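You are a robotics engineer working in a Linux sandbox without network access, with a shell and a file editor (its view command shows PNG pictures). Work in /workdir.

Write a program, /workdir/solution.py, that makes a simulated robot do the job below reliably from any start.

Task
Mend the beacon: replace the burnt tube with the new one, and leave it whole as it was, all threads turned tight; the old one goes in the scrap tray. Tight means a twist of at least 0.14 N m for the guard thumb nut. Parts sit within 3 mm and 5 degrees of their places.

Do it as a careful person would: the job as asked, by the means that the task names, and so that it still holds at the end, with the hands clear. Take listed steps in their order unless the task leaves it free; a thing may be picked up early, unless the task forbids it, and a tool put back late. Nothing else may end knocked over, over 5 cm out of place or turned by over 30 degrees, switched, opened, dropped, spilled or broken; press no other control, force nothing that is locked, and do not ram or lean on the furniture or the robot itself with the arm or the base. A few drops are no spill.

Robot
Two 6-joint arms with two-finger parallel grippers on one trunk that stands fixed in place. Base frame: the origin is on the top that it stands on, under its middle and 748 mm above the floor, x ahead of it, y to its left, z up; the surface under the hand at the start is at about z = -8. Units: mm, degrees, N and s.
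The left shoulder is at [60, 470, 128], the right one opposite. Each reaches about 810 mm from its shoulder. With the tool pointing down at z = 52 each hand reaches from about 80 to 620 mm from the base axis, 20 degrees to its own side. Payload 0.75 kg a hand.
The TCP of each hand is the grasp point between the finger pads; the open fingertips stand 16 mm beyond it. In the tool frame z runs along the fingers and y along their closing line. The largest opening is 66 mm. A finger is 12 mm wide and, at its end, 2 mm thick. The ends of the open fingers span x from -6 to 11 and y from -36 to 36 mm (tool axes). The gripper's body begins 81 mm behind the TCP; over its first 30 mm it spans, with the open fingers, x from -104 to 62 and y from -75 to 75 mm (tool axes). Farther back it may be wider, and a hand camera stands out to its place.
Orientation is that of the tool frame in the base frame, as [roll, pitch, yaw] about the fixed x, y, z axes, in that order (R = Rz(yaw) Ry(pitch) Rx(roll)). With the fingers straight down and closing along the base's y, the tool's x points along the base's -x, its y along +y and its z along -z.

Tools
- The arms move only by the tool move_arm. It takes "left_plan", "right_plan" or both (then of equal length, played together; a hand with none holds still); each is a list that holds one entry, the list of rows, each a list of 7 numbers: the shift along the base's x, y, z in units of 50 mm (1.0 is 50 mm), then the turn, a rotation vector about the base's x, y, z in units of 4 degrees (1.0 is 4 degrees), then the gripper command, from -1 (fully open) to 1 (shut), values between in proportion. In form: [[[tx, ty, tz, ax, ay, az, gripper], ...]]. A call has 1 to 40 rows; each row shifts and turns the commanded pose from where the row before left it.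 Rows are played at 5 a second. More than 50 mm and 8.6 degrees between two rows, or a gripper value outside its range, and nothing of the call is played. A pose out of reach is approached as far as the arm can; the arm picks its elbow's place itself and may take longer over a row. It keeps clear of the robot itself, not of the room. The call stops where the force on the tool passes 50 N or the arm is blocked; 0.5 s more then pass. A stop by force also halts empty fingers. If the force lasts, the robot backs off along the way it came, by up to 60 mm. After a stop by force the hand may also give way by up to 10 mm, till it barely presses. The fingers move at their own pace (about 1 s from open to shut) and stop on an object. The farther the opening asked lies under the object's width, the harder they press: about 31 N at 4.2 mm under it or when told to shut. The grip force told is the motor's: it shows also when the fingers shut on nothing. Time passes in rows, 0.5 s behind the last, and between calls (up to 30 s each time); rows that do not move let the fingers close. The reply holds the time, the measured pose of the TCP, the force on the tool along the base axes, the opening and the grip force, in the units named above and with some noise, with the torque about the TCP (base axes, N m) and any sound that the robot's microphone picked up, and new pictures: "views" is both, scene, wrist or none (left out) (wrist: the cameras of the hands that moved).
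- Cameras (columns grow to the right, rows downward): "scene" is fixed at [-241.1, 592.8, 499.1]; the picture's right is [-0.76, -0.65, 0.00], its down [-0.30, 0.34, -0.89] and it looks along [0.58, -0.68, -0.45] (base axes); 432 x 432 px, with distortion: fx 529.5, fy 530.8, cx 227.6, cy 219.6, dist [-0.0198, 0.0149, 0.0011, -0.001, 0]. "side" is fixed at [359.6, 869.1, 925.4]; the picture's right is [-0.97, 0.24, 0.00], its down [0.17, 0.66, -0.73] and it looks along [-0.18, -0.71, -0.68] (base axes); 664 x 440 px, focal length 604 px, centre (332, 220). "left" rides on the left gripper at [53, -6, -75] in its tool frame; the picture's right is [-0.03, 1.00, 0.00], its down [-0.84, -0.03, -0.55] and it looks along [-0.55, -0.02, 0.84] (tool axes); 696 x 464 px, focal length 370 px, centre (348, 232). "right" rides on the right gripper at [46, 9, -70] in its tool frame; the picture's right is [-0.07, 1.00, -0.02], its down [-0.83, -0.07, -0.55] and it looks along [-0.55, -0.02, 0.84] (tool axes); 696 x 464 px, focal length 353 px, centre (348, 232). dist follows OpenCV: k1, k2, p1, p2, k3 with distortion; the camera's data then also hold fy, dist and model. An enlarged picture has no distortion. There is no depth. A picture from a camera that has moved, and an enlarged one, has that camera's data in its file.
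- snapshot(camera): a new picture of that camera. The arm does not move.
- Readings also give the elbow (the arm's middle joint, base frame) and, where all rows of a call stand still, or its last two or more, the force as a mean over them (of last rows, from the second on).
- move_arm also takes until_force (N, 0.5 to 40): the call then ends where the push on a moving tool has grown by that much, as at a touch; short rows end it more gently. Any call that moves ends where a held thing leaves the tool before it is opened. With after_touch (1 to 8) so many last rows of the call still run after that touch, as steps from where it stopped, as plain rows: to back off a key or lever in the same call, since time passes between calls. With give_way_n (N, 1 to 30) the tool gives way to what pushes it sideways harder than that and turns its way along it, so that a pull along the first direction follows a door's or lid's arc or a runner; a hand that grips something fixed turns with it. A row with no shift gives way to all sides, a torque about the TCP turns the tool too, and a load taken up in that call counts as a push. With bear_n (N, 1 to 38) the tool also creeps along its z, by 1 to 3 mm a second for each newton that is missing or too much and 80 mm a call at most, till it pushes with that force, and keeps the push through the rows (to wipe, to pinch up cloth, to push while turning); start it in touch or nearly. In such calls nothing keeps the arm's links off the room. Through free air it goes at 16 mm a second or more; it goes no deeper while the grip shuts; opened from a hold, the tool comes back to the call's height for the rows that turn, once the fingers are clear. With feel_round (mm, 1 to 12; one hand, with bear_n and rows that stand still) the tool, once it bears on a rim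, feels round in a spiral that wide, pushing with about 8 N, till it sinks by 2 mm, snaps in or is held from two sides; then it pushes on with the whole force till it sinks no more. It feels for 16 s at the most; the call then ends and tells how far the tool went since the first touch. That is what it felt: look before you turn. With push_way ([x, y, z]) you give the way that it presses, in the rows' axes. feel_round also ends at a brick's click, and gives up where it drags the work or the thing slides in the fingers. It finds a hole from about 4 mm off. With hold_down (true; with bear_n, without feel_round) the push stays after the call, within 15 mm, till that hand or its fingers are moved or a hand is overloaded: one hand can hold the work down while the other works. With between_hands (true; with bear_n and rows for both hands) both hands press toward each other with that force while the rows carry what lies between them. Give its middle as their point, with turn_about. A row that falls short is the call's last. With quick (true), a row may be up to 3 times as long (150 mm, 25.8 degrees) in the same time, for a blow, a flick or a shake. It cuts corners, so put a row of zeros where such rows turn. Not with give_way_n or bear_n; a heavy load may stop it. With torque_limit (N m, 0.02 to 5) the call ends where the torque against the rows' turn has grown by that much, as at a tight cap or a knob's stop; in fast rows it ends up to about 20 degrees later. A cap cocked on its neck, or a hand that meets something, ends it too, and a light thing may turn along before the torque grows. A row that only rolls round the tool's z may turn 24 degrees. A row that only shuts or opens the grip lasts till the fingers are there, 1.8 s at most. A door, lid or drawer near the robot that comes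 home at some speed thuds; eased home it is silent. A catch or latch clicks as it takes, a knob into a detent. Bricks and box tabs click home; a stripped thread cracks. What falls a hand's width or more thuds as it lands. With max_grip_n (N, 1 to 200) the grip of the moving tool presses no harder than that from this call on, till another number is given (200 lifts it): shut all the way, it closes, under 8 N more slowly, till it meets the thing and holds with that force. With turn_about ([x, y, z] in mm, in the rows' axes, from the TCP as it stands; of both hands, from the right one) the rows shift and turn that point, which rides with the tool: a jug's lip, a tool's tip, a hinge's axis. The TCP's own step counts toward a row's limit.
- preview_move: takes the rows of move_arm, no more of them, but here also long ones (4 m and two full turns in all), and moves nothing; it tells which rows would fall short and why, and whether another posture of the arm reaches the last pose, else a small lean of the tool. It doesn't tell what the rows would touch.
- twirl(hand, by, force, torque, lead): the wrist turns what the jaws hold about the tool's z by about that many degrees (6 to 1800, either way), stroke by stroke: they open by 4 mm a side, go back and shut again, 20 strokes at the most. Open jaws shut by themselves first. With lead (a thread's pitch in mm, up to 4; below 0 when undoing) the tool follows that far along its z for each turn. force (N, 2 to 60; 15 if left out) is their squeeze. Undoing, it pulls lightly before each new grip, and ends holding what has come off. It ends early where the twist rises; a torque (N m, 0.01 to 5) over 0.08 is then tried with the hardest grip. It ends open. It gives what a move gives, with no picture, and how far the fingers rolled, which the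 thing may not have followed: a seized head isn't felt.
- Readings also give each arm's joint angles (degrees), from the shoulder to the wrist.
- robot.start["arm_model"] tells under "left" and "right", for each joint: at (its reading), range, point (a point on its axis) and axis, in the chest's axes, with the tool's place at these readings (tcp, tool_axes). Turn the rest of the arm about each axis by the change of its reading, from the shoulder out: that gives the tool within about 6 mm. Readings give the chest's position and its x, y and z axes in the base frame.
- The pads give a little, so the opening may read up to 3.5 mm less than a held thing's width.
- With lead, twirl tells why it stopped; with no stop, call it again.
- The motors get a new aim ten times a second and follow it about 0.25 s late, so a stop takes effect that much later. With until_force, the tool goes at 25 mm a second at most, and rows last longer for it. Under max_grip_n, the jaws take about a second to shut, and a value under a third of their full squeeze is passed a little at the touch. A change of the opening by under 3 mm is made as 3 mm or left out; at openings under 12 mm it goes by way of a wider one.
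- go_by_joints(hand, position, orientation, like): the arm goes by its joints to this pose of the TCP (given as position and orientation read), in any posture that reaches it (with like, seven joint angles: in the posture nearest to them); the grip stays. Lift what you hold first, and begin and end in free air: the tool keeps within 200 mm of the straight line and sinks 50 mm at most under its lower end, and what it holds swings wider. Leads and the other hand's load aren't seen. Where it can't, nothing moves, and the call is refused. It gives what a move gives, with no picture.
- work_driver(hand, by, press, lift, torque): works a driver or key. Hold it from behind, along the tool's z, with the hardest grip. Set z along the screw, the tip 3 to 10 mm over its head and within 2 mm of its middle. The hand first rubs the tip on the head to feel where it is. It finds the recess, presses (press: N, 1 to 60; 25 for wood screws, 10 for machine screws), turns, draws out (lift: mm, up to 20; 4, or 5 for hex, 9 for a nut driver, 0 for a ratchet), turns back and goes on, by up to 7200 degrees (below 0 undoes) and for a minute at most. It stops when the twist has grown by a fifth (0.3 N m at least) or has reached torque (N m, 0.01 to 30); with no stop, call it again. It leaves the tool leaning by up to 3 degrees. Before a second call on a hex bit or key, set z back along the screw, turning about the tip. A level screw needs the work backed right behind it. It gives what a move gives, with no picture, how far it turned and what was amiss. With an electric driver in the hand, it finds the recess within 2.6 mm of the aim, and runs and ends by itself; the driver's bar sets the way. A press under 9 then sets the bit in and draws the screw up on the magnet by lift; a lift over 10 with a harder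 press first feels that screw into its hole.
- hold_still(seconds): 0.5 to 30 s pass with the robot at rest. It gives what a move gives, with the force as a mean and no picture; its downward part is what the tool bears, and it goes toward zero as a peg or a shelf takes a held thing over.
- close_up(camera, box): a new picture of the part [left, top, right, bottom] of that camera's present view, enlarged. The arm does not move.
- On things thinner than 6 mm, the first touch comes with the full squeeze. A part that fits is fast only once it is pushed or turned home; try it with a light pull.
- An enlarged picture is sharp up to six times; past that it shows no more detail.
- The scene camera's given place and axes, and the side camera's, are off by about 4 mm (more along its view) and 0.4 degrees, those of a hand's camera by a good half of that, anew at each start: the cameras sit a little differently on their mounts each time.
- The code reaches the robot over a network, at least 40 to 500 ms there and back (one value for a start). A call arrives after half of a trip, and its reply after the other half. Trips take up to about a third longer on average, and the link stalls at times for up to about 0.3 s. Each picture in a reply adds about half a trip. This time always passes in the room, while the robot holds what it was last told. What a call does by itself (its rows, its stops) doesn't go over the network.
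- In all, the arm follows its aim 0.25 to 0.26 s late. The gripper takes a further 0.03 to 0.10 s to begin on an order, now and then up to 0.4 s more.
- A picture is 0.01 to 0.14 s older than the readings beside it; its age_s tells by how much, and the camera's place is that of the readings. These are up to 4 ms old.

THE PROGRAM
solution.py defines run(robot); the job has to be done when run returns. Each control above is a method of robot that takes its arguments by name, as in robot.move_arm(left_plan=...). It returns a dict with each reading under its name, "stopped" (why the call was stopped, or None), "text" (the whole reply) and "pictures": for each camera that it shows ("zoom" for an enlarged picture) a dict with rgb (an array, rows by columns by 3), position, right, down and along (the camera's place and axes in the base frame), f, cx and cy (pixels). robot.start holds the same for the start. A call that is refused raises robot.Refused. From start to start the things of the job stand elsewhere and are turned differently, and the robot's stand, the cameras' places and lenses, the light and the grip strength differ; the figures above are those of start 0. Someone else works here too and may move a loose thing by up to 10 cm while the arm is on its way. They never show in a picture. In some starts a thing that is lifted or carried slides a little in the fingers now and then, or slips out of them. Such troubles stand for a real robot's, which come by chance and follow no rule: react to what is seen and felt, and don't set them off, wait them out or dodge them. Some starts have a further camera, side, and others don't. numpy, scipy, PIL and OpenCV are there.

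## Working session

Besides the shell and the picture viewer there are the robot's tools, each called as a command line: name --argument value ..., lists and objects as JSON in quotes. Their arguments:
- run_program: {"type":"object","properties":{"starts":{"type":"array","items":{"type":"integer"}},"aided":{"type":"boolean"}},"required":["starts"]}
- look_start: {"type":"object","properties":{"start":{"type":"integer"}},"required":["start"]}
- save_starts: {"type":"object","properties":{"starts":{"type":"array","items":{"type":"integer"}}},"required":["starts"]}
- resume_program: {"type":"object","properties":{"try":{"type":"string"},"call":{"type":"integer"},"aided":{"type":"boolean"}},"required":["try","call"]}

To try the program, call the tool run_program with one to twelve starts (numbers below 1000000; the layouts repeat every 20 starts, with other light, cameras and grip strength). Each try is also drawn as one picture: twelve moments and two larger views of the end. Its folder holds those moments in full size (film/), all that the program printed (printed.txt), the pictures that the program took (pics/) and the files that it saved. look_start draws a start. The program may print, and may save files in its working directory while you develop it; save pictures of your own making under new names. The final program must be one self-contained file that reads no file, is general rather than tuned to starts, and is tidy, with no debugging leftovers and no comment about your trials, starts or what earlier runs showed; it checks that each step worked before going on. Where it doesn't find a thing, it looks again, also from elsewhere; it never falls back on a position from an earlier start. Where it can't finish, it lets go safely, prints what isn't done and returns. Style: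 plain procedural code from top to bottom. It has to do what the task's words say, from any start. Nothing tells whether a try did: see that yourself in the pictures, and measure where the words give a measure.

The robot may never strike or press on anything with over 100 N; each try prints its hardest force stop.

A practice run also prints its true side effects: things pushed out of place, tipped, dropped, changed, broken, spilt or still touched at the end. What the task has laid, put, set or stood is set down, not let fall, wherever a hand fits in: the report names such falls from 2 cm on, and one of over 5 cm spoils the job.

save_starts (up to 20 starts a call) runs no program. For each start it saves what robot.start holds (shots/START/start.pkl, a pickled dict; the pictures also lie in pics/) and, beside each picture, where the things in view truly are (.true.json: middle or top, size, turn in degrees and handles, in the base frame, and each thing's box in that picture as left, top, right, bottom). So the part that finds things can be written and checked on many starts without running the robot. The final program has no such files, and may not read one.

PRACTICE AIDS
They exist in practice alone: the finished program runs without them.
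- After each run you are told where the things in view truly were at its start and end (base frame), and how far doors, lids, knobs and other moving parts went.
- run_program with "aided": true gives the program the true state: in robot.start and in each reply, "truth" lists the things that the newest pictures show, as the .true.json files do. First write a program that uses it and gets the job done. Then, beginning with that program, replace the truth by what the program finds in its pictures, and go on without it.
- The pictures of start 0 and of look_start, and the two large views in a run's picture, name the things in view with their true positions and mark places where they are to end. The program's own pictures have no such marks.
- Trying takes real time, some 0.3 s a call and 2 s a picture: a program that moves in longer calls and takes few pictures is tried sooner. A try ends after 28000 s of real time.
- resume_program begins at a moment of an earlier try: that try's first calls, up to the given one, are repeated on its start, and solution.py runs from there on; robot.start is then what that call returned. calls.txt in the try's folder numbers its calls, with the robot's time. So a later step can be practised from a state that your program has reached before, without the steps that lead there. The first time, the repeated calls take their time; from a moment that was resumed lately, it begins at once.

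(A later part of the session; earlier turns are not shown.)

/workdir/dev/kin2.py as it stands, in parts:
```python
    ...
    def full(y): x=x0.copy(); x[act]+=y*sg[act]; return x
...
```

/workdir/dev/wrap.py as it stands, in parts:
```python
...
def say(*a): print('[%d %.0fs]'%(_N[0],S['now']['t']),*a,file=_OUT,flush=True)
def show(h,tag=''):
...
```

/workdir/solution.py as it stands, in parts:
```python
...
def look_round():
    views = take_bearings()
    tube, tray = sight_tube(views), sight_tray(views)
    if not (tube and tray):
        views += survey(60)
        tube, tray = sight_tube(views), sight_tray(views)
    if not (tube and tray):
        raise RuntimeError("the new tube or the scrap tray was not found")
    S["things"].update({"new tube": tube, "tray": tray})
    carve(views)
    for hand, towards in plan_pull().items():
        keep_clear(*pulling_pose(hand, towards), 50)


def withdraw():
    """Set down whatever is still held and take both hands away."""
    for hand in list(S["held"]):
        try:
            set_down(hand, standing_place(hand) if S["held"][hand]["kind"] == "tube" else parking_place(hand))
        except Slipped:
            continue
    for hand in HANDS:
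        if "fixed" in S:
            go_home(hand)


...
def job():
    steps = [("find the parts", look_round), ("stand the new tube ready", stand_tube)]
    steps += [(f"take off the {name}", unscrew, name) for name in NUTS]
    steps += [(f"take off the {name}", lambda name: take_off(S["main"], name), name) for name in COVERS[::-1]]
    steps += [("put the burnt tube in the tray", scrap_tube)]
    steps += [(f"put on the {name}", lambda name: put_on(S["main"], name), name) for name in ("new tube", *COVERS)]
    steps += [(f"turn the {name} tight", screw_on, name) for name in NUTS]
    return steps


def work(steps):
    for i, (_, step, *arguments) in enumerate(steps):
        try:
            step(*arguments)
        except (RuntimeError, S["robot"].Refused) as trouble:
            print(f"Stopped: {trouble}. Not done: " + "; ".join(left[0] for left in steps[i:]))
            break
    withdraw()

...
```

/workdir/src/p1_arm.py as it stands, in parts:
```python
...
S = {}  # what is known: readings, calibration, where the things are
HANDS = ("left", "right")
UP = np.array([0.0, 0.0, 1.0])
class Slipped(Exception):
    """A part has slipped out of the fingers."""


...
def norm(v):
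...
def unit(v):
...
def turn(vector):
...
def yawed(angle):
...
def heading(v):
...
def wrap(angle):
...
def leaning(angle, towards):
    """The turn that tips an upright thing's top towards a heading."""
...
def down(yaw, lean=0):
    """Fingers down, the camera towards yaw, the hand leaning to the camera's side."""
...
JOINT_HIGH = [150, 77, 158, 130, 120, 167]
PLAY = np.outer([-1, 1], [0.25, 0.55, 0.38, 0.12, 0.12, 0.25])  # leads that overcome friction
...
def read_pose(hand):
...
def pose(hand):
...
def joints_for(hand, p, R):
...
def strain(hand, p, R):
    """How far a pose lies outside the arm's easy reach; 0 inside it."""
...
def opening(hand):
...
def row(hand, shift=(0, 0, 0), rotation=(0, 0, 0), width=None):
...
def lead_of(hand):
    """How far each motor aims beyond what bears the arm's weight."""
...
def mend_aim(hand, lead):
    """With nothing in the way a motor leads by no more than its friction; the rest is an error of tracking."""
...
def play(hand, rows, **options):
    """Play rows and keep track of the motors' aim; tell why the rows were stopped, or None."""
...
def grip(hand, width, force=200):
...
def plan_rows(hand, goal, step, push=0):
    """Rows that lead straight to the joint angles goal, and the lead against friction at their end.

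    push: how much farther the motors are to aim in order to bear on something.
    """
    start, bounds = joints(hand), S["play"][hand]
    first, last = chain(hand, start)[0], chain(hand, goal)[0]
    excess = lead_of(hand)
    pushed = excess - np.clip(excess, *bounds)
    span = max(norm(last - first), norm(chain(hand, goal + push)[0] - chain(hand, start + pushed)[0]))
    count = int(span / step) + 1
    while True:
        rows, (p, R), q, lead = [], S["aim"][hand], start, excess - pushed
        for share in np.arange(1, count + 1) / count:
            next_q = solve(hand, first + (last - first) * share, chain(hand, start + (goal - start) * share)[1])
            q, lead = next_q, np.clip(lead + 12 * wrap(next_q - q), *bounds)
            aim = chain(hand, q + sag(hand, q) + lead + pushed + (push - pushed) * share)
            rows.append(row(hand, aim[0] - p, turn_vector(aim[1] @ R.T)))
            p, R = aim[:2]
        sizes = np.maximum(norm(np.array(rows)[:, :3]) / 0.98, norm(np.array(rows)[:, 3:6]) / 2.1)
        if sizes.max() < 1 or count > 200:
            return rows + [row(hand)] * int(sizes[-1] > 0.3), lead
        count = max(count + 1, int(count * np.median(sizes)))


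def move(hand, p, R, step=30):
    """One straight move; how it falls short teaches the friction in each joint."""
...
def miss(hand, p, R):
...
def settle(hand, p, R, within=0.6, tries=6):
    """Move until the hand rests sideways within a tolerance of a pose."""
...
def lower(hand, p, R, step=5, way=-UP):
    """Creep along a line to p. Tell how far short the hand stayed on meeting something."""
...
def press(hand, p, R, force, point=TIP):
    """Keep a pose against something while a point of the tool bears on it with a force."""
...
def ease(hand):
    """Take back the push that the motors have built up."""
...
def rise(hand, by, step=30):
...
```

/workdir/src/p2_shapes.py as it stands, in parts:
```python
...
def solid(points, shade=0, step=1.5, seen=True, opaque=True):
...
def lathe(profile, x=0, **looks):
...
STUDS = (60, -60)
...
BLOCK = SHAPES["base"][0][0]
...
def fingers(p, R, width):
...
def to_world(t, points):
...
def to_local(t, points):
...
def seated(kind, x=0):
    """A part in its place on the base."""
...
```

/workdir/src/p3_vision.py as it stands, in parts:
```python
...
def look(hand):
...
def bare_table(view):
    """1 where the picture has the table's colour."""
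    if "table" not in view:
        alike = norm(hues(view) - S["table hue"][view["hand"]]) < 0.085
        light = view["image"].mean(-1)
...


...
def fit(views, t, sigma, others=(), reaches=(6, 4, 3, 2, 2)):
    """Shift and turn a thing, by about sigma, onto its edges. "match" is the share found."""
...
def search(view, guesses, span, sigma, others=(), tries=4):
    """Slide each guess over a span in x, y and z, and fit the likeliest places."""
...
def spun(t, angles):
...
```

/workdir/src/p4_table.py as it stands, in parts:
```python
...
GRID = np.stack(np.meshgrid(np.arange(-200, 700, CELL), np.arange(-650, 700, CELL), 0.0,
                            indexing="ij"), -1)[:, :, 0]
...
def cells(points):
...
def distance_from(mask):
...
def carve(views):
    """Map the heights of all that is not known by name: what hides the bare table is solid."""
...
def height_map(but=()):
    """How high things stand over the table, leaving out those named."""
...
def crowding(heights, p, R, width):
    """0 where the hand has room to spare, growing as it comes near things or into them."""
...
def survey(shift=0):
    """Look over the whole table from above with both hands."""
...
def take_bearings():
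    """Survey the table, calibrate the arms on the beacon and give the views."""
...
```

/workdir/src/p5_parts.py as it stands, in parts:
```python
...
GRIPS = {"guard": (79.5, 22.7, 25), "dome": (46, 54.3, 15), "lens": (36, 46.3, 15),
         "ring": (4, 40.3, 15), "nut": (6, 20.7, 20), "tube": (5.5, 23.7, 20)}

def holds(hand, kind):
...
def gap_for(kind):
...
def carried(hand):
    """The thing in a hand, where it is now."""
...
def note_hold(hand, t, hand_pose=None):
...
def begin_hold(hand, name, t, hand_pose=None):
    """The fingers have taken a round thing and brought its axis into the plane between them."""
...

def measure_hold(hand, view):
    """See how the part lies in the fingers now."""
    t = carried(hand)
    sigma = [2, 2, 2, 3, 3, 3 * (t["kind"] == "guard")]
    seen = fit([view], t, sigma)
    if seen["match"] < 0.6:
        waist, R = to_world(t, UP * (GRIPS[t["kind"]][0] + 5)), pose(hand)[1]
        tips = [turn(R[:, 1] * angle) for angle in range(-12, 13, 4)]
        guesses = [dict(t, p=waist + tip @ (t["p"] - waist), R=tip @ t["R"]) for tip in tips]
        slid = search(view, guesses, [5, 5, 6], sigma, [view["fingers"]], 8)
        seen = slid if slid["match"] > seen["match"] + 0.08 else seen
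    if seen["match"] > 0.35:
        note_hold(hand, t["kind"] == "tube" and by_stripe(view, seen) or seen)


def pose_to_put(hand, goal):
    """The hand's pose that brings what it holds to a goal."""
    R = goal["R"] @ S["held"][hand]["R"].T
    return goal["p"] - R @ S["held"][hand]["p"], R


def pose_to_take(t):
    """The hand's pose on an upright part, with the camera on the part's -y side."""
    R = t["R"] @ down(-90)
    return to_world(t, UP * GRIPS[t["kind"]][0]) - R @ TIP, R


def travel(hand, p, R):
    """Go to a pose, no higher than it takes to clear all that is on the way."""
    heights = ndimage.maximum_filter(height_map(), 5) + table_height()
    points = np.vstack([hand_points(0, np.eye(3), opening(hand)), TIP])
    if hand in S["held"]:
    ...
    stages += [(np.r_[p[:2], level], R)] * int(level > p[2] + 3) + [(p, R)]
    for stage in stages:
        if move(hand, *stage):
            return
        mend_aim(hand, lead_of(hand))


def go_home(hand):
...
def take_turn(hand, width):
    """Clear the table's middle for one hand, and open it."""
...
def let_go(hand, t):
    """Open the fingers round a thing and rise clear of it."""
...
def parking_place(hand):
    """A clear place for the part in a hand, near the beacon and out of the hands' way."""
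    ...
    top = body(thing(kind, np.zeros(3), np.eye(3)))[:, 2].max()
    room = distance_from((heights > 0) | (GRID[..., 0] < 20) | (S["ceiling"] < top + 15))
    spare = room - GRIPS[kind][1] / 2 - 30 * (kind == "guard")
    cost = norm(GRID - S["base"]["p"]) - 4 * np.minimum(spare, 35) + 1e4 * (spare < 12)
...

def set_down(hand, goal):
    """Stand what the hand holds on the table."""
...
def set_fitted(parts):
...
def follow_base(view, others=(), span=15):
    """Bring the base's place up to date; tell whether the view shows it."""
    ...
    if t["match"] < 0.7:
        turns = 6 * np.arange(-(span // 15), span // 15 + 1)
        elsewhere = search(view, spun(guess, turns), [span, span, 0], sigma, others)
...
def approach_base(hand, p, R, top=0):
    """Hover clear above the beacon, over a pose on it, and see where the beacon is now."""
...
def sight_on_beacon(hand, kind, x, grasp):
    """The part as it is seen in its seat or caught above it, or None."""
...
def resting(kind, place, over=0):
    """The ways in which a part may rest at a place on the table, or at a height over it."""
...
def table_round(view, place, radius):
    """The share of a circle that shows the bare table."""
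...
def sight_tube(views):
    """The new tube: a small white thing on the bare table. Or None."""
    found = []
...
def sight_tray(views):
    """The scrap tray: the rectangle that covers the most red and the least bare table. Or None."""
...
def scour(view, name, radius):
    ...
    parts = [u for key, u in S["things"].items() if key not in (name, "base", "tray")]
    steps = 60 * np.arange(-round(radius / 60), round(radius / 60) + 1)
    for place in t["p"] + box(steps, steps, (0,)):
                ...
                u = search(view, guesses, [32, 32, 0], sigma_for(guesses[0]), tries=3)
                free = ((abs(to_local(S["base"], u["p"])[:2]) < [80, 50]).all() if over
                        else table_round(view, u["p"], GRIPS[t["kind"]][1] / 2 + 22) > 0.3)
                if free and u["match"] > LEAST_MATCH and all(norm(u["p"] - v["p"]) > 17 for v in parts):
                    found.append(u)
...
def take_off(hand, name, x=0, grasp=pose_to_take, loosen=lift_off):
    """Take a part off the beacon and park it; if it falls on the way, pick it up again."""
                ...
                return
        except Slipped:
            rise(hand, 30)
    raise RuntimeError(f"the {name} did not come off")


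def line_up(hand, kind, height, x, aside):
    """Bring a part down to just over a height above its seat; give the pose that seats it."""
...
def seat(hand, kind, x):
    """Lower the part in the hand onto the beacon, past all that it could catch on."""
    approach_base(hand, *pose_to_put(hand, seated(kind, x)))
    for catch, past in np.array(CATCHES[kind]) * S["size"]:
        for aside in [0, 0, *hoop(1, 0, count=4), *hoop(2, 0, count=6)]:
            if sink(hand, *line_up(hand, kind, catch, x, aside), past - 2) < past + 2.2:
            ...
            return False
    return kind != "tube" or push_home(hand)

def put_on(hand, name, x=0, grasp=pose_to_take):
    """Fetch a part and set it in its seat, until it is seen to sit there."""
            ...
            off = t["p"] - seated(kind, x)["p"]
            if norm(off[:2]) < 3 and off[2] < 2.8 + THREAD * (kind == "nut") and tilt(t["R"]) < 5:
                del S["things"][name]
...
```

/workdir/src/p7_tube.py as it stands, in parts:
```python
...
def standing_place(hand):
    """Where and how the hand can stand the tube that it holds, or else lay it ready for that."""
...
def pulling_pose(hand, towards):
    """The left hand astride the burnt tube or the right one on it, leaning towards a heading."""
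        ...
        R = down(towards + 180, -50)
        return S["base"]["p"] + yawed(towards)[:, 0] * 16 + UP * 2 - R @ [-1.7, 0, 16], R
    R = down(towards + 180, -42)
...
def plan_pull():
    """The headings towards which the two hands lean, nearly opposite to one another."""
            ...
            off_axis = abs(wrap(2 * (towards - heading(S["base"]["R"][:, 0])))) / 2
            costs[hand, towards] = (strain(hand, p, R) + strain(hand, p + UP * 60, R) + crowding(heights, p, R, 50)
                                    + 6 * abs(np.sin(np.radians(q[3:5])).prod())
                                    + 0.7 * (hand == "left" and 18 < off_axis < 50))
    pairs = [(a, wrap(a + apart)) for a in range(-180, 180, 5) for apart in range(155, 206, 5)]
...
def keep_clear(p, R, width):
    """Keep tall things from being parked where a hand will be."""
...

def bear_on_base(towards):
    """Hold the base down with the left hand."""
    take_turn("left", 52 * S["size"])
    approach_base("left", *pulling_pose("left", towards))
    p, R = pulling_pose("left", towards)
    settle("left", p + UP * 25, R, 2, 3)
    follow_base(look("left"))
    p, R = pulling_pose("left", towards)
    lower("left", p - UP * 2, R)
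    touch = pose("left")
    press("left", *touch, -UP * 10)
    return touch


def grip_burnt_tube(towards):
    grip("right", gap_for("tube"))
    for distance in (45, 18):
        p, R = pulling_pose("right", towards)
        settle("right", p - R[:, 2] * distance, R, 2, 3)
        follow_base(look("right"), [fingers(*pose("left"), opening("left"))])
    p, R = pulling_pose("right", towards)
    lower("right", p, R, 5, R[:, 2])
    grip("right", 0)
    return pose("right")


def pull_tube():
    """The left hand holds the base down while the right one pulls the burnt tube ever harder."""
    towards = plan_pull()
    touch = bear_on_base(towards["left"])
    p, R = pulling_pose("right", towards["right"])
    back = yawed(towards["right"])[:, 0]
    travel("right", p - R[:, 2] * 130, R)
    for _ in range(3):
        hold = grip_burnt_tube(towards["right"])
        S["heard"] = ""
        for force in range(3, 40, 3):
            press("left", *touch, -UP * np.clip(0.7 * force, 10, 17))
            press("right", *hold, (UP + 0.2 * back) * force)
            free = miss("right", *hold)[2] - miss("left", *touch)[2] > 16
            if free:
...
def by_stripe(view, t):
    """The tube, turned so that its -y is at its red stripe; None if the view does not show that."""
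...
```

```bash
cd /workdir && cp -r src src_bak5 && cat > src/p6_nuts.py <<'E'


# -------------------------------------------------------------- thumb nuts

STROKE = 40  # as far as the fingers can turn beside the guard
THREAD = 5.2  # how far a nut rises from tight to free
NUTS = {"first nut": STUDS[0], "second nut": STUDS[1]}


def nut_pose(nut):
    """The hand's pose on a nut, leaning a little away from the guard."""
    outward = heading(nut["R"][:, 0] * S["stud"])
    R = leaning(4.5, outward) @ down(outward + S["camera side"])
    return to_world(nut, UP * (GRIPS["nut"][0] + 4)) - R @ [0.3, 0, 12], R


def choose_stance(x):
    """Choose the hand for the nut at x, and whether its camera is to be outside or over the guard."""
    heights, efforts = height_map(but=["base"]), {}
    for side in (0, 180):
        S.update({"stud": x, "camera side": side})
        p, R = nut_pose(seated("nut", x))
        poses = [(p + UP * 50, R), (p, R @ yawed(25)), (p, R @ yawed(-25))]
        for hand in HANDS:
            wound = max(0, abs(joints_for(hand, p, R)[5]) + 25 - JOINT_HIGH[5])
            efforts[hand, side] = 3 * (hand != S["main"]) + side / 45 + wound + sum(
                strain(hand, *pair) + crowding(heights, *pair, 30) for pair in poses)
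    hand, S["camera side"] = min(efforts, key=efforts.get)
    return hand


def sight_nut(hand):
    """See where the nut is on its stud now. The base's place follows it."""
    view, base = look(hand), S["base"]
    nut = search(view, [dict(S["nut"], R=base["R"])], [12, 12, 0], [3, 3, 1.5, 0, 0, 0])
    if nut["match"] < 0.45:
        raise Slipped
    stud = np.array([S["stud"], 0, 0])
    block = dict(base, p=np.r_[nut["p"][:2], base["p"][2]], shape=([solid(BLOCK["points"] - stud)], []))
    cage = dict(base, shape=([lathe([(39, 0), (39, 75)])], []))
    block = search(view, spun(block, range(-12, 13, 3)), [0, 0, 0], [0.7, 0.7, 0.7, 0, 0, 3], [nut, cage])
    R = block["R"] if block["match"] > 0.4 else base["R"]
    S["base"] = S["things"]["base"] = dict(base, p=np.r_[nut["p"][:2], base["p"][2]] - R @ stud * S["size"], R=R)
    S["nut"] = dict(nut, R=R)


def reach_nut(hand, nut):
    """Bring the fingers down from over the guard to either side of a nut, and feel its width."""
    take_turn(hand, gap_for("nut"))
    S["nut"] = dict(nut, R=S["base"]["R"])
    p, R = nut_pose(S["nut"])
    move(hand, p + UP * 60 + unit((p - S["base"]["p"]) * [1, 1, 0]) * 8, R)
    settle(hand, p + UP * 20, R, 2, 3)
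    sight_nut(hand)
    if lower(hand, *nut_pose(S["nut"]), 7) > 3:
        raise Slipped
    grip(hand, 0)
    if not holds(hand, "nut"):
        raise Slipped
    S["light grip"] = opening(hand) - 0.6
    grip(hand, gap_for("nut"))


def centre_on_nut(hand, roll, loose=False):
    """Centre the open fingers on the nut, rolled; give the axis to turn about.

    A roll of the wrist disturbs the base least, but a loose nut must stay upright.
    """
    take_turn(hand, gap_for("nut"))
    sight_nut(hand)
    p, R = nut_pose(S["nut"])
    settle(hand, p, turn((-UP if loose else R[:, 2]) * roll) @ R, 1.2, 3)
    ease(hand)
    return -UP if loose else S["aim"][hand][1][:, 2]


def spin(hand, way, marks):
    """Turn the nut on (way 1) or off (way -1) until it gets no farther; give how far it has come in all.

    The fingers squeeze so lightly that they slip before they would turn the base.
    marks: where on its way the nut has been seen.
    """
    rounds, gone = -1, marks[-1] - marks[0] if marks else 0
    for _ in range(24):
        half = centre_on_nut(hand, -way * STROKE / 2, gone < 1.4 if way > 0 else gone > 2.8) * way * STROKE / 2
        if rounds >= 0:  # heights compare well only when seen from the stroke's start
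            marks.append(-way * S["nut"]["p"][2])
            gone = marks[-1] - marks[0]
            span = 1 if gone > THREAD - 0.8 else 2
            if rounds >= span and marks[-1] - marks[-1 - span] < 0.4 * span:
                break
            there = [row(hand, rotation=half * share, width=S["light grip"]) for share in (1, 1, 0)]
            back = [row(hand, rotation=-half * share) for share in (1, 1, 0)]
            for _ in range(2):
                stopped = play(hand, (there + back) * 6, max_grip_n=200, quick=True, torque_limit=0.1)
                if stopped:
                    grip(hand, gap_for("nut"))
                    if "torque" in stopped:
                        sight_nut(hand)
                        return -way * S["nut"]["p"][2] - marks[0]
                    rounds = -2
                    break
        rounds += 1
    return gone


def wrench(hand, way, torque=0.6):
    """One slow stroke, bearing down so that the base stays put; tell whether the torque was reached."""
    centre_on_nut(hand, -way * STROKE / 2)
    grip(hand, 0)
    press(hand, *pose(hand), -UP * 10)
    stopped = play(hand, [row(hand, rotation=S["aim"][hand][1][:, 2] * way * STROKE / 16)] * 16, torque_limit=torque)
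    if not stopped:
        ease(hand)
    grip(hand, gap_for("nut"))
    return "torque" in (stopped or "")


def base_stayed(view, rise):
    """Tell that the base has not come up with the nut."""
    base, held, x = S["base"], [carried(view["hand"])], S["stud"]
    tipped = base["R"] @ turn([0, -np.sign(x) * np.degrees(rise / 140), 0])
    lifted = dict(base, p=base["p"] + UP * rise * 80 / 140, R=tipped)
    return search(view, spun(base, (-4, 0, 4)), [6, 6, 0], [3, 3, 0.3, 0, 0, 3], held)["match"] > max(
        0.35, search(view, [lifted], [6, 6, 0], [3, 3, 0.3, 0.3, 0.3, 3], held)["match"])


def lift_nut(hand, name):
    """Try with a light pull whether the nut comes off."""
    centre_on_nut(hand, 0)
    grip(hand, 0, GRIPS["nut"][2])
    begin_hold(hand, name, S["nut"])
    p, R = pose(hand)
    if lower(hand, p + UP * 16, R, 4, UP) < 2 and base_stayed(look(hand), 16):
        return True
    lower(hand, p, R)
    ease(hand)
    del S["held"][hand]
    return False


def turn_off(hand, name, nut):
    """Unscrew a nut until it rises no more and lift it off; tell whether that worked."""
    reach_nut(hand, nut)
    set_fitted([part for part in S["fitted"] if part != ("nut", S["stud"])])
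    marks = []
    for attempt in range(6):
        wrench(hand, -1)
        if spin(hand, -1, marks) < 2.5 and attempt < 2:
            S["light grip"] -= 1
        elif lift_nut(hand, name):
            return True
        else:  # a turn back frees a nut that binds at the thread's end
            wrench(hand, 1)
    let_go(hand, S["nut"])
    return False


def turn_tight(hand, nut, marks):
    """Run a nut down its thread and tighten it; tell whether it is down and tight."""
    reach_nut(hand, nut)
    tight = False
    for _ in range(6):
        down_the_thread = spin(hand, 1, marks) > THREAD - 1.7
        stiff = any(wrench(hand, 1, 0.22) for _ in range(2)) or wrench(hand, 1, 0.17)
        tight = down_the_thread and stiff and wrench(hand, 1, 0.17)
        if tight:
            break
        if stiff and not down_the_thread:  # it is cocked
            wrench(hand, -1)
            wrench(hand, -1)
        S["light grip"] -= 0.7
    let_go(hand, S["nut"])
    return tight


def unscrew(name):
    take_off(choose_stance(NUTS[name]), name, NUTS[name], nut_pose, turn_off)


def screw_on(name):
    x = NUTS[name]
    for _ in range(4):
        hand = choose_stance(x)
        if name in S["things"]:
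            put_on(hand, name, x, nut_pose)
            marks = []
        nut = sight_on_beacon(hand, "nut", x, nut_pose)
        try:
            if not nut:
                set_fitted(S["fitted"][:-1])
                S["things"][name] = resting("nut", seated("nut", x)["p"])[0]
            elif turn_tight(hand, nut, marks):
                return
        except Slipped:
            let_go(hand, S["nut"])
    raise RuntimeError(f"the {name} could not be turned tight")
E
cat > dev/a.py <<'E'
import sys; sys.path.insert(0,'dev'); from ed import *
sub('np.clip(lead + 12 * wrap(next_q - q), *bounds)','np.clip(lead + 12 * (wrap(next_q - q) + push), *bounds)')
sub('"""A part has slipped out of the fingers."""','"""A part is not between the fingers any more."""')
sub('"tube": (5.5, 23.7, 20)','"tube": (7, 23.7, 20)')
sub('''    for stage in stages:
        if move(hand, *stage):
            return
        mend_aim(hand, lead_of(hand))''','''    step = 12 if crowding(S["fixed"], p, R, opening(hand)) > 10 else 30
    for stage in stages:
        stopped = move(hand, *stage, step) or ""
        if "left the tool" in stopped:
            stopped = move(hand, *stage, step) or ""
        if stopped and "out of reach" not in stopped:
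            raise RuntimeError("an arm met something on its way")
        mend_aim(hand, lead_of(hand))''')
put('''
def measure_hold(hand, view):
    """See how the part lies in the fingers now."""
    t = carried(hand)
    swivel = 3 * (t["kind"] == "guard")
    seen = fit([view], t, [2, 2, 2, 0.5, 0.5, swivel])
    if seen["match"] < 0.8:
        waist, R = to_world(t, UP * (GRIPS[t["kind"]][0] + 5)), pose(hand)[1]
        tips = [turn(R[:, 1] * angle) for angle in range(-12, 13, 4)]
        guesses = [dict(t, p=waist + tip @ (t["p"] - waist), R=tip @ t["R"]) for tip in tips]
        slid = search(view, guesses, [5, 5, 6], [2, 2, 2, 2, 2, swivel], [view["fingers"]], 8)
        seen = slid if slid["match"] > seen["match"] + 0.15 else seen
    if seen["match"] > 0.35:
        note_hold(hand, t["kind"] == "tube" and by_stripe(view, seen) or seen)


def close_on(hand, name, t, p, R):
    """Go down to a thing and grip it; tell whether the fingers have it."""
    above = (pose(hand)[0] - p) @ UP
    settle(hand, p + UP * above, R, 2, 3)
    lower(hand, p + UP * 8, R, 12)
    short = lower(hand, p, R)
    if short < 5:
        settle(hand, p + UP * short, R, 1.2, 3)
        grip(hand, 0, GRIPS[t["kind"]][2])
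        if holds(hand, t["kind"]):
            begin_hold(hand, name, t)
            return True
    let_go(hand, t)
    return False
''')
sub('''    room = distance_from((heights > 0) | (GRID[..., 0] < 20) | (S["ceiling"] < top + 15))
''','''    by_tube = norm(GRID - S["things"].get("new tube", S["base"])["p"]) < 0.7 * top
    room = distance_from((heights > 0) | (GRID[..., 0] < 20) | (S["ceiling"] < top + 15) | by_tube)
''')
sub('''                free = ((abs(to_local(S["base"], u["p"])[:2]) < [80, 50]).all() if over
                        else table_round(view, u["p"], GRIPS[t["kind"]][1] / 2 + 22) > 0.3)''',
'''                free = ((abs(to_local(S["base"], u["p"])[:2]) < [80, 50]).all() if over
                        else open_table[tuple(cells(u["p"]))]
                        and table_round(view, u["p"], GRIPS[t["kind"]][1] / 2 + 22) > 0.3)''')
sub('''    steps = 60 * np.arange(-round''','''    open_table = distance_from(S["fixed"] == 0) < 12
    steps = 60 * np.arange(-round''')
sub('off[2] < 2.8 + THREAD * (kind == "nut")','off[2] < (9 if kind == "nut" else 2.8)')
sub('turns = 6 * np.arange(-(span // 15), span // 15 + 1)','turns = 6 * np.arange(-(span // 9), span // 9 + 1)')
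sub('''        except Slipped:
            rise(hand, 30)
    raise RuntimeError(f"the {name} did not come off")''','''        except Slipped:
            grip(hand, gap_for(kind))
            rise(hand, 30)
    raise RuntimeError(f"the {name} did not come off")''')
sub('''    approach_base(hand, *pose_to_put(hand, seated(kind, x)))
''','''    approach_base(hand, *pose_to_put(hand, seated(kind, x)))
    S["heard"] = ""
''')
sub('''    return kind != "tube" or push_home(hand)''','''    if kind == "tube":
        push_home(hand)
    return True''')
sub('yawed(towards)[:, 0] * 16 + UP * 2 - R','yawed(towards)[:, 0] * 8 + UP * 3 - R')
sub('crowding(heights, p, R, 50)\n','crowding(heights, p, R, 56)\n')
sub('0.7 * (hand == "left" and 18 < off_axis < 50))','15 * (hand == "left" and 26 < off_axis < 68))  # a finger would meet a stud')
put('''
def bear_on_base(towards):
    """Hold the base down with the left hand."""
    take_turn("left", 62 * S["size"])
    approach_base("left", *pulling_pose("left", towards))
    p, R = pulling_pose("left", towards)
    settle("left", p + UP * 25, R, 2, 3)
    follow_base(look("left"))
    p, R = pulling_pose("left", towards)
    lower("left", p - UP * 3, R)
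    for force in (8, 16, 24):
        press("left", p + UP * miss("left", p, R)[2], R, -UP * force)
    return pose("left")


def grip_burnt_tube(towards):
    p, R = pulling_pose("right", towards)
    grip("right", gap_for("tube"))
    travel("right", p - R[:, 2] * 130, R)
    for distance in (45, 18):
        settle("right", p - R[:, 2] * distance, R, 2, 3)
        follow_base(look("right"), [fingers(*pose("left"), opening("left"))])
        p, R = pulling_pose("right", towards)
    lower("right", p, R, 5, R[:, 2])
    grip("right", 0)
    return pose("right")


def pull_tube():
    """One hand holds the base down while the other pulls the burnt tube ever harder; tell whether it came."""
    towards = plan_pull()
    touch = bear_on_base(towards["left"])
    hold = grip_burnt_tube(towards["right"])
    back = yawed(towards["right"])[:, 0]
    S["heard"] = ""
    for force in range(4, 42, 3):
        stopped = press("right", *hold, (UP + 0.2 * back) * force)
        free = miss("right", *hold)[2] - miss("left", *touch)[2] > 16
        if free or stopped:
            break
    ease("right")
    out = "pop" in S["heard"] or free and holds("right", "tube")
    if out:
        set_fitted([])
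    else:
        grip("right", gap_for("tube"))
    move("right", pose("right")[0] + UP * 30 + back * 90, hold[1])
    ease("left")
    rise("left", 70)
    go_home("left")
    if out:
        begin_hold("right", "burnt tube", seated("tube"), hold)
    return out


def push_home(hand):
    """Push the tube into its socket until it snaps in; if it binds, let it right itself and grip it anew."""
    for _ in range(3):
        grip(hand, 0)
        for force in range(8, 41, 4):
            snapped = "snap" in S["heard"]
            p, R = pose_to_put(hand, seated("tube"))
            if press(hand, p + UP * miss(hand, p, R)[2], R, -UP * force) or snapped:
                break
        ease(hand)
        measure_hold(hand, look(hand))
        t = dict(seated("tube"), p=carried(hand)["p"])
        if "snap" in S["heard"] or t["p"][2] < S["base"]["p"][2] + 1:
            return
        del S["held"][hand]
        grip(hand, gap_for("tube"))
        settle(hand, *pose_to_take(t))
        begin_hold(hand, "new tube", t)
    let_go(hand, t)
    raise RuntimeError("the new tube did not snap into its socket")
''')
sub('''    pull_tube()
''','''    if not any(pull_tube() for _ in range(3)):
        raise RuntimeError("the burnt tube could not be pulled")
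''')
E
python dev/a.py && cat > src/p8_run.py <<'E'


# ----------------------------------------------------------------- the job

COVERS = ("ring", "lens", "dome", "guard")


def look_round():
    views = take_bearings()
    tube, tray = sight_tube(views), sight_tray(views)
    if not (tube and tray):
        views += survey(60)
        tube, tray = sight_tube(views), sight_tray(views)
    if not (tube and tray):
        raise RuntimeError("the new tube or the scrap tray was not found")
    S["things"].update({"new tube": tube, "tray": tray})
    carve(views)
    for hand, towards in plan_pull().items():
        keep_clear(*pulling_pose(hand, towards), 56)


def uncover(name):
    take_off(S["main"], name)


def refit(name):
    put_on(S["main"], name)


def job():
    steps = [("find the parts", look_round), ("stand the new tube ready", stand_tube)]
    steps += [(f"take off the {name}", unscrew, name) for name in NUTS]
    steps += [(f"take off the {name}", uncover, name) for name in COVERS[::-1]]
    steps += [("put the burnt tube in the tray", scrap_tube)]
    steps += [(f"put on the {name}", refit, name) for name in ("new tube", *COVERS)]
    steps += [(f"turn the {name} tight", screw_on, name) for name in NUTS]
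    return steps


def withdraw():
    """Set down whatever is still held and take both hands away."""
    for hand in sorted(HANDS, key=lambda hand: hand not in S["held"]) if "fixed" in S else ():
        try:
            if hand in S["held"]:
                set_down(hand, standing_place(hand) if S["held"][hand]["kind"] == "tube" else parking_place(hand))
            go_home(hand)
        except (RuntimeError, Slipped, S["robot"].Refused):
            print(f"The {hand} hand could not be put away.")


def work(steps):
    for i, (_, step, *arguments) in enumerate(steps):
        try:
            step(*arguments)
        except (RuntimeError, S["robot"].Refused) as trouble:
            print(f"Stopped: {trouble}. Not done: " + "; ".join(left[0] for left in steps[i:]))
            break
    withdraw()


def run(robot):
    S.clear()
    S.update({"robot": robot, "now": robot.start, "size": 1.0, "things": {}, "held": {}, "heard": "",
              "table hue": {}, "ceiling": np.full(GRID.shape[:2], 999.0),
              "errors": {hand: np.zeros(15) for hand in HANDS},
              "play": dict.fromkeys(HANDS, PLAY), "width": dict.fromkeys(HANDS, 66),
              "fitted": [(kind, 0) for kind in ("tube", *COVERS)] + [("nut", x) for x in STUDS]})
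    S["aim"] = {hand: (read_pose(hand)[0] + UP * 6, down(180)) for hand in HANDS}
    work(job())
E
python dev/undef.py
```

```text
unused ['run']
long lines 4
```

```bash
cd /workdir && cat > dev/exp.py <<'E'
_seat0=seat
def feel(hand,width,force):
    t0=S['now']['t']; p0=carried(hand)['p']
    play(hand,[row(hand)]*2,bear_n=force,feel_round=width,push_way=[0,0,-1])
    say('feel',width,force,'dt %.1f'%(S['now']['t']-t0),carried(hand)['p']-p0,S['now']['text'][:420].replace('\n',' | '))
    mend_aim(hand,S['play'][hand].mean(0)); show(hand)
def seat(hand,kind,x):
    approach_base(hand,*pose_to_put(hand,seated(kind,x)))
    out=S['base']['R']*np.sign(x)
    for aside,w,f in (((0,0),4,4),((2,0),4,4),((-2,0),4,4),((0,2),5,8),((0,-2),6,3),((3,0),6,4)):
        p,R=line_up(hand,kind,14.5*S['size'],x,out@np.r_[aside,0])
        lower(hand,p+UP*9,R,2.5)
        h=miss(hand,p,R)[2]; say('aside',aside,'h %.1f'%h,'at',(carried(hand)['p']-seated(kind,x)['p'])@out)
        if h>10.5: feel(hand,w,f)
        p,R=pose_to_put(hand,seated(kind,x)); off=miss(hand,p,R)
        if off[2]<11: lower(hand,p+off*[1,1,0]+UP*6,R,2.5)
        ease(hand); a=carried(hand)['p']; measure_hold(hand,look(hand))
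        say('  END',(a-seated(kind,x)['p'])@out,(carried(hand)['p']-seated(kind,x)['p'])@out,_TRUTH['beacon base']['centre'],_TRUTH['beacon base']['yaw'])
        lower(hand,pose(hand)[0]+UP*12,R,4,UP)
    return _seat0(hand,kind,x)
_job0=job
def job(): return [s for s in _job0() if s[0]=='find the parts' or 'first nut' in s[0]]
E
echo 'look_round* stand_tube* take_off* pull_tube* scrap_tube* put_on* screw_on* turn_tight* turn_off spin sight_on_beacon sink find lift_nut wrench push_home find_base choose_stance' > dev/trace.txt
python dev/build.py dev/exp.py
```

```text
2018 lines
```

run_program --starts '[0,1,2,3]' --aided true

```text
start 0: the program ran to its end; ended at 807 s after 368 calls; force stops 0; side effects: none; picture: runs/033_start0/film.png
truly, at the start (base frame, mm): 
truly, at the end (base frame, mm): 
real 745.8864433765411 cpu 38.074231922

start 1: the program ran to its end; ended at 787 s after 435 calls; force stops 0; side effects: none; picture: runs/033_start1/film.png
truly, at the start (base frame, mm): beacon base middle [228.0, -30.0, 27.0], turned -59.0 degrees; new tube middle [269.0, 99.0, 14.0], turned -37.0 degrees; amber dome middle [228.0, -30.0, 69.0], turned -59.0 degrees; wire guard middle [228.0, -30.0, 82.0], turned -59.0 degrees; guard thumb nut middle [199.0, 20.0, 46.0], turned -59.0 degrees; guard thumb nut middle [258.0, -80.0, 46.0], turned -59.0 degrees; scrap top [277.0, -273.0, 3.0], turned -95.0 degrees; leaflet middle [478.0, 108.0, 141.0], turned -92.0 degrees; alarm clock middle [495.0, -515.0, 72.0], turned -116.0 degrees; scrap tray middle [277.0, -273.0, 16.0], turned -95.0 degrees; spare tube holder middle [266.0, 338.0, 9.0], turned -55.0 degrees
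truly, at the end (base frame, mm): beacon base middle [222.0, -62.0, 27.0], turned -45.0 degrees; new tube middle [269.0, 99.0, 14.0], turned -37.0 degrees; amber dome middle [222.0, -64.0, 69.0], turned -46.0 degrees; wire guard middle [222.0, -62.0, 82.0], turned -45.0 degrees; guard thumb nut middle [181.0, -21.0, 46.0], turned -45.0 degrees; guard thumb nut middle [263.0, -104.0, 46.0], turned 33.0 degrees; scrap top [277.0, -273.0, 3.0], turned -95.0 degrees; scrap tray middle [277.0, -273.0, 16.0], turned -95.0 degrees; spare tube holder middle [266.0, 338.0, 9.0], turned -55.0 degrees; fuse bin middle [444.0, 512.0, 64.0], turned -108.0 degrees; alarm clock middle [495.0, -515.0, 72.0], turned -116.0 degrees; leaflet middle [478.0, 108.0, 141.0], turned -92.0 degrees
real 763.5062937736511 cpu 41.353707038

start 2: the program ran to its end; ended at 1092 s after 648 calls; force stops 0; side effects: none; picture: runs/033_start2/film.png
truly, at the start (base frame, mm): beacon base middle [157.0, 206.0, 25.0], turned -96.0 degrees; new tube middle [436.0, 444.0, 13.0], turned -146.0 degrees; amber dome middle [157.0, 206.0, 67.0], turned -96.0 degrees; wire guard middle [157.0, 206.0, 80.0], turned -96.0 degrees; guard thumb nut middle [163.0, 263.0, 46.0], turned 36.0 degrees; guard thumb nut middle [152.0, 148.0, 46.0], turned 144.0 degrees; scrap top [406.0, -192.0, 2.0], turned -71.0 degrees; spare tube holder middle [334.0, 418.0, 7.0], turned -121.0 degrees; alarm clock middle [652.0, -440.0, 75.0], turned -127.0 degrees; scrap tray middle [406.0, -192.0, 17.0], turned -71.0 degrees; fuse bin middle [490.0, 631.0, 65.0], turned -90.0 degrees; leaflet middle [521.0, 130.0, 134.0], turned -86.0 degrees
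truly, at the end (base frame, mm): beacon base middle [16.0, 247.0, 25.0], turned -23.0 degrees; new tube middle [436.0, 444.0, 13.0], turned -146.0 degrees; amber dome middle [17.0, 245.0, 67.0], turned -20.0 degrees; wire guard middle [17.0, 246.0, 80.0], turned -23.0 degrees; guard thumb nut middle [-37.0, 269.0, 46.0], turned 109.0 degrees; guard thumb nut middle [69.0, 225.0, 45.0], turned 53.0 degrees; scrap top [406.0, -192.0, 2.0], turned -71.0 degrees; spare tube holder middle [334.0, 418.0, 7.0], turned -121.0 degrees; scrap tray middle [406.0, -192.0, 17.0], turned -71.0 degrees; leaflet middle [521.0, 130.0, 134.0], turned -86.0 degrees; fuse bin middle [490.0, 631.0, 65.0], turned -90.0 degrees
real 1251.3847835063934 cpu 54.923552201

start 3: the program ran to its end; ended at 670 s after 377 calls; force stops 0; side effects: none; picture: runs/033_start3/film.png
truly, at the start (base frame, mm): beacon base middle [241.0, 7.0, 22.0], turned -76.0 degrees; new tube middle [166.0, 282.0, 9.0], turned -135.0 degrees; amber dome middle [241.0, 7.0, 66.0], turned -76.0 degrees; wire guard middle [241.0, 7.0, 79.0], turned -76.0 degrees; guard thumb nut middle [226.0, 65.0, 44.0], turned 96.0 degrees; guard thumb nut middle [255.0, -51.0, 44.0], turned -10.0 degrees; scrap top [284.0, -259.0, -2.0], turned -95.0 degrees; leaflet middle [469.0, 81.0, 121.0], turned -99.0 degrees; scrap tray middle [284.0, -259.0, 13.0], turned -95.0 degrees; spare tube holder middle [304.0, 351.0, 33.0], turned -93.0 degrees
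truly, at the end (base frame, mm): beacon base middle [237.0, -4.0, 22.0], turned -80.0 degrees; new tube middle [166.0, 282.0, 9.0], turned -135.0 degrees; amber dome middle [237.0, -2.0, 66.0], turned -79.0 degrees; wire guard middle [237.0, -4.0, 79.0], turned -80.0 degrees; guard thumb nut middle [226.0, 54.0, 44.0], turned 93.0 degrees; guard thumb nut middle [247.0, -63.0, 43.0], turned 64.0 degrees; scrap top [284.0, -259.0, -2.0], turned -95.0 degrees; spare tube holder middle [304.0, 351.0, 33.0], turned -93.0 degrees; scrap tray middle [284.0, -259.0, 13.0], turned -95.0 degrees; alarm clock middle [431.0, -556.0, 73.0], turned -159.0 degrees; fuse bin middle [537.0, 514.0, 54.0], turned -95.0 degrees; leaflet middle [469.0, 81.0, 121.0], turned -99.0 degrees
real 641.2300901412964 cpu 40.241372154
```

```bash
cd /workdir; for s in 1 3; do echo == $s; grep -v MARK runs/033_start$s/say.txt | cut -c1-330 | sed 's/stopped in row//; s/<nut[^>]*>//'; done
```

```text
== 1
[52 85s]   look_round() -> None
[52 85s]   choose_stance(60) -> right
[55 104s]   sight_on_beacon(right nut 60) -> 
[72 124s]   wrench(right -1) -> False
[85 169s]   !   27 (right hand): the held thing left the tool; the comm [0.05, -0.02]
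[109 248s]   !   9 (right hand): the held thing left the tool; the comma [0.04, -0.05]
[128 306s]   spin(right -1 (36.28 37.46 38.28)) -> 5.55
[137 315s]   lift_nut(right first nut) -> False
[148 329s]   wrench(right 1) -> False
[156 340s]   wrench(right -1) -> False
[166 369s]   spin(right -1 (36.28 37.46 38.28)) -> 5.47
[177 378s]   lift_nut(right first nut) -> True
[177 378s]   turn_off(right first nut ) -> True
[193 395s]   take_off(right first nut 60) -> None
[193 395s]   choose_stance(60) -> right
[213 416s] aside (0, 0) h 13.0 at [ 0.06  0.79 13.04]
[214 422s]   !   2 (right hand): it sank and bears again, or is held fro [0.04, 0.02]
[214 422s] feel 4 4 dt 5.5 [-3.21 -3.04 -8.11] t: 421.7 | left_position: [327.2, 373.8, 337.8] | left_orientation: [-177.4, 0.4, 179.0] | left_ft_force: [-0.1, -0.9, 0.9] | left_mean force: [0.45, -0.62, 0.51] | left_ft_torque: [0.03, 0.0, 0.04] | left_width: 66.0 | left_grasp_force: 0.0 | left_joint angles: [18.1, -11.5, 0.0, 8
[214 422s]  [261.94 -89.45  62.28] F [0.9, 1.3, 3.2] [-0.1, 0.03, 0.02] w 19.0 18.9  2 (right hand): it sank and bears again, or is held from two sides; the commanded pose is now the measured one
[216 422s]   END [-0.54 -3.59  4.93] [-0.33 -3.35  4.85] [217.0, -53.0, 27.0] -41.0
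[233 438s] aside (2, 0) h 12.9 at [ 2.13  0.65 12.91]
[234 450s]   !   2 (right hand): it sank and bears again, or is held fro [0.04, 0.04]
[234 450s] feel 4 4 dt 12.2 [  6.63  -7.43 -14.2 ] t: 450.0 | left_position: [327.2, 373.8, 337.8] | left_orientation: [-177.4, 0.4, 179.0] | left_ft_force: [0.9, -0.6, 0.6] | left_mean force: [0.47, -0.53, 0.39] | left_ft_torque: [0.01, 0.02, 0.04] | left_width: 66.0 | left_grasp_force: 0.1 | left_joint angles: [18.1, -11.5, 0.
[234 450s]  [ 271.12 -100.26   56.26] F [-1.1, -2.0, 0.3] [0.15, -0.05, 0.04] w 19.0 19.4  2 (right hand): it sank and bears again, or is held from two sides; the commanded pose is now the measured one
[236 451s]   END [11.96 -0.99 -1.28] [12.41 -0.88 -0.92] [217.0, -55.0, 27.0] -40.0
[253 467s] aside (-2, 0) h 14.4 at [-1.99  1.24 14.43]
[254 475s]   !   2 (right hand): it sank and bears again, or is held fro [0.05, 0.01]
[254 475s] feel 4 4 dt 8.0 [-0.7  -7.34 -8.4 ] t: 474.7 | left_position: [327.2, 373.8, 337.8] | left_orientation: [-177.4, 0.4, 179.0] | left_ft_force: [-0.2, -0.1, 1.2] | left_mean force: [0.56, -0.53, 0.41] | left_ft_torque: [-0.02, 0.0, 0.05] | left_width: 66.0 | left_grasp_force: 0.1 | left_joint angles: [18.1, -11.5, 0.0, 
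[254 475s]  [260.2  -95.62  62.16] F [-2.8, -2.4, -1.0] [0.13, -0.03, 0.01] w 19.0 18.6  2 (right hand): it sank and bears again, or is held from two sides; the commanded pose is now the measured one
[256 476s]   END [ 2.07 -4.92  6.03] [ 1.78 -4.46  5.32] [217.0, -58.0, 27.0] -42.0
[283 500s] aside (0, 2) h 12.9 at [-0.5   1.87 12.91]
[284 503s]   !   2 (right hand): it sank and bears again, or is held fro [0.06, 0.01]
[284 503s] feel 5 8 dt 3.2 [ 0.47 -0.18 -7.89] t: 503.3 | left_position: [327.2, 373.8, 337.8] | left_orientation: [-177.4, 0.4, 179.0] | left_ft_force: [-0.2, -0.6, -0.3] | left_mean force: [0.45, -0.44, 0.39] | left_ft_torque: [0.03, 0.01, 0.06] | left_width: 66.0 | left_grasp_force: 0.1 | left_joint angles: [18.1, -11.5, 0.0,
[284 503s]  [261.2  -95.68  62.21] F [-1.6, -2.8, 0.3] [0.12, -0.04, 0.01] w 18.9 18.3  2 (right hand): it sank and bears again, or is held from two sides; the commanded pose is now the measured one
[286 504s]   END [-0.03  2.02  5.01] [-0.21  2.18  4.97] [217.0, -59.0, 27.0] -42.0
[309 525s] aside (0, -2) h 8.8 at [-0.21 -1.02  8.79]
[312 526s]   END [-0.19 -2.16  5.35] [-0.32 -2.27  4.93] [217.0, -61.0, 27.0] -43.0
[329 542s] aside (3, 0) h 13.5 at [ 2.99  0.6  13.53]
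[330 551s]   !   2 (right hand): it sank and bears again, or is held fro [0.05, -0.01]
[330 551s] feel 6 4 dt 9.6 [-2.96  3.8  -8.09] t: 551.2 | left_position: [327.2, 373.8, 337.8] | left_orientation: [-177.4, 0.4, 179.0] | left_ft_force: [0.0, -0.8, 0.9] | left_mean force: [0.46, -0.42, 0.43] | left_ft_torque: [0.04, 0.0, 0.05] | left_width: 66.0 | left_grasp_force: 0.0 | left_joint angles: [18.1, -11.5, 0.0, 81
[330 551s]  [259.72 -98.95  62.3 ] F [-1.8, -1.5, 0.1] [0.14, -0.02, -0.01] w 18.9 17.8  2 (right hand): it sank and bears again, or is held from two sides; the commanded pose is now the measured one
[332 552s]   END [-1.7   1.71  5.43] [-2.37  1.81  4.95] [216.0, -62.0, 27.0] -43.0
[357 574s]   sink(right [ 259.71 -100.28   57.23] A) -> 5.37
[364 581s]   sight_on_beacon(right nut 60) -> 
[364 581s]   put_on(right first nut 60) -> None
[366 583s]   sight_on_beacon(right nut 60) -> 
[413 758s]   !   3 (right hand): the torque grew by the amount asked; th [0.02, -0.19]
[415 759s]   spin(right 1 (-41.91 -40.86 -39.84)) -> 5.74
[421 768s]   !   5 (right hand): the torque grew by the amount asked; th [0.04, -0.28]
[422 769s]   wrench(right 1 0.22) -> True
[428 776s]   !   5 (right hand): the torque grew by the amount asked; th [0.04, -0.13]
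[429 778s]   wrench(right 1 0.17) -> True
[433 782s]   turn_tight(right  (-41.91 -40.86 -39.84)) -> True
[433 782s]   screw_on(first nut) -> None
== 3
[52 98s]   look_round() -> None
[52 98s]   choose_stance(60) -> right
[55 112s]   sight_on_beacon(right nut 60) -> 
[72 134s]   wrench(right -1) -> False
[101 257s]   spin(right -1 (38.89 40.13 40.97)) -> 3.23
[112 267s]   lift_nut(right first nut) -> True
[112 267s]   turn_off(right first nut ) -> True
[126 282s]   take_off(right first nut 60) -> None
[126 282s]   choose_stance(60) -> right
[146 304s] aside (0, 0) h 8.7 at [-0.19 -0.35  8.65]
[149 305s]   END [-0.26 -0.3   6.15] [-0.29 -0.16  6.54] [239.0, 3.0, 22.0] -77.0
[168 324s] aside (2, 0) h 14.1 at [ 1.84  0.27 14.07]
[169 331s]   !   2 (right hand): it sank and bears again, or is held fro [0.05, 0.04]
[169 331s] feel 4 4 dt 7.2 [-0.53  2.07 -9.73] t: 331.3 | left_position: [329.5, 383.6, 330.5] | left_orientation: [179.0, -0.4, 179.3] | left_ft_force: [-0.6, 1.1, 0.0] | left_mean force: [3.74, -2.03, 2.89] | left_ft_torque: [0.06, 0.01, 0.05] | left_width: 66.0 | left_grasp_force: 0.0 | left_joint angles: [18.4, -11.0, 0.0, 8
[169 331s]  [252.81 -56.19  61.77] F [-0.4, 1.1, 2.8] [0.0, -0.04, 0.04] w 19.6 18.6  2 (right hand): it sank and bears again, or is held from two sides; the commanded pose is now the measured one
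[171 332s]   END [-0.29  0.18  4.34] [-0.4   0.04  4.24] [239.0, 3.0, 22.0] -77.0
[190 351s] aside (-2, 0) h 14.1 at [-2.41  1.12 14.06]
[191 359s]   !   2 (right hand): it sank and bears again, or is held fro [-0.01, -0.07]
[191 359s] feel 4 4 dt 8.2 [-0.29 -2.89 -9.79] t: 359.2 | left_position: [329.5, 383.6, 330.5] | left_orientation: [179.0, -0.4, 179.3] | left_ft_force: [-1.0, 0.6, -2.1] | left_mean force: [-0.71, 0.09, -0.72] | left_ft_torque: [0.03, 0.03, -0.01] | left_width: 66.0 | left_grasp_force: 0.0 | left_joint angles: [18.4, -11.0, 0.0
[191 359s]  [252.8  -56.79  61.66] F [0.2, 2.0, 3.9] [0.01, -0.04, -0.07] w 19.6 18.3  2 (right hand): it sank and bears again, or is held from two sides; the commanded pose is now the measured one
[193 360s]   END [0.35 0.22 4.27] [-0.57  0.03  3.77] [239.0, 2.0, 22.0] -77.0
[220 387s] aside (0, 2) h 14.0 at [-0.25  2.37 14.  ]
[221 401s]   !   2 (right hand): it sank and bears again, or is held fro [0.04, -0.05]
[221 401s] feel 5 8 dt 14.2 [-3.17  0.11 -9.85] t: 400.8 | left_position: [329.5, 383.6, 330.6] | left_orientation: [179.0, -0.4, 179.3] | left_ft_force: [-0.2, -0.6, -1.6] | left_mean force: [-0.66, 0.15, -0.68] | left_ft_torque: [0.03, 0.03, 0.04] | left_width: 66.0 | left_grasp_force: 0.1 | left_joint angles: [18.4, -11.0, 0.
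[221 401s]  [251.26 -57.31  61.54] F [0.6, 2.1, 2.9] [-0.05, 0.06, -0.05] w 19.4 17.4  2 (right hand): it sank and bears again, or is held from two sides; the commanded pose is now the measured one
[223 402s]   END [-1.03 -0.7   4.15] [-0.61 -0.58  3.99] [239.0, 2.0, 22.0] -77.0
[236 414s] aside (0, -2) h 14.4 at [-0.39 -2.12 14.37]
[237 424s]   !   2 (right hand): it sank and bears again, or is held fro [-0.01, -0.05]
[237 424s] feel 6 3 dt 10.1 [  2.19   0.5  -10.06] t: 424.4 | left_position: [329.5, 383.6, 330.6] | left_orientation: [179.0, -0.4, 179.3] | left_ft_force: [0.1, 0.4, -0.3] | left_mean force: [-0.72, 0.01, -0.76] | left_ft_torque: [0.05, 0.05, -0.01] | left_width: 66.0 | left_grasp_force: 0.0 | left_joint angles: [18.4, -11.0, 
[237 424s]  [250.91 -59.36  61.15] F [1.0, 0.7, 4.2] [-0.12, 0.14, -0.05] w 19.4 17.2  2 (right hand): it sank and bears again, or is held from two sides; the commanded pose is now the measured one
[239 425s]   END [-0.42  0.12  4.41] [-0.83 -0.05  4.02] [238.0, 0.0, 22.0] -77.0
[277 463s] aside (3, 0) h 14.2 at [ 2.4   0.55 14.19]
[278 470s]   !   2 (right hand): it sank and bears again, or is held fro [0.04, 0.0]
[278 470s] feel 6 4 dt 7.1 [-0.75  2.91 -9.86] t: 470.0 | left_position: [329.5, 383.6, 330.6] | left_orientation: [179.0, -0.4, 179.3] | left_ft_force: [-1.9, 0.0, -0.7] | left_mean force: [-0.7, -0.06, -0.62] | left_ft_torque: [0.01, -0.01, 0.04] | left_width: 66.0 | left_grasp_force: 0.0 | left_joint angles: [18.4, -11.0, 0.0
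[278 470s]  [251.17 -59.3   61.55] F [-0.2, 0.6, 2.0] [0.05, -0.17, 0.0] w 19.4 17.5  2 (right hand): it sank and bears again, or is held from two sides; the commanded pose is now the measured one
[280 471s]   END [-0.6   0.43  4.34] [-0.54  0.27  4.27] [238.0, 0.0, 22.0] -77.0
[310 500s]   sink(right [250.75 -60.27  57.48] A) -> 4.87
[316 506s]   sight_on_beacon(right nut 60) -> 
[316 506s]   put_on(right first nut 60) -> None
[318 508s]   sight_on_beacon(right nut 60) -> 
[356 643s]   spin(right 1 (-42.20 -41.23 -40.19)) -> 4.59
[361 649s]   !   3 (right hand): the torque grew by the amount asked; th [-0.01, -0.19]
[362 650s]   wrench(right 1 0.22) -> True
[370 659s]   !   3 (right hand): the torque grew by the amount asked; th [0.0, -0.2]
[371 660s]   wrench(right 1 0.17) -> True
[375 664s]   turn_tight(right  (-42.20 -41.23 -40.19)) -> True
[375 664s]   screw_on(first nut) -> None
```

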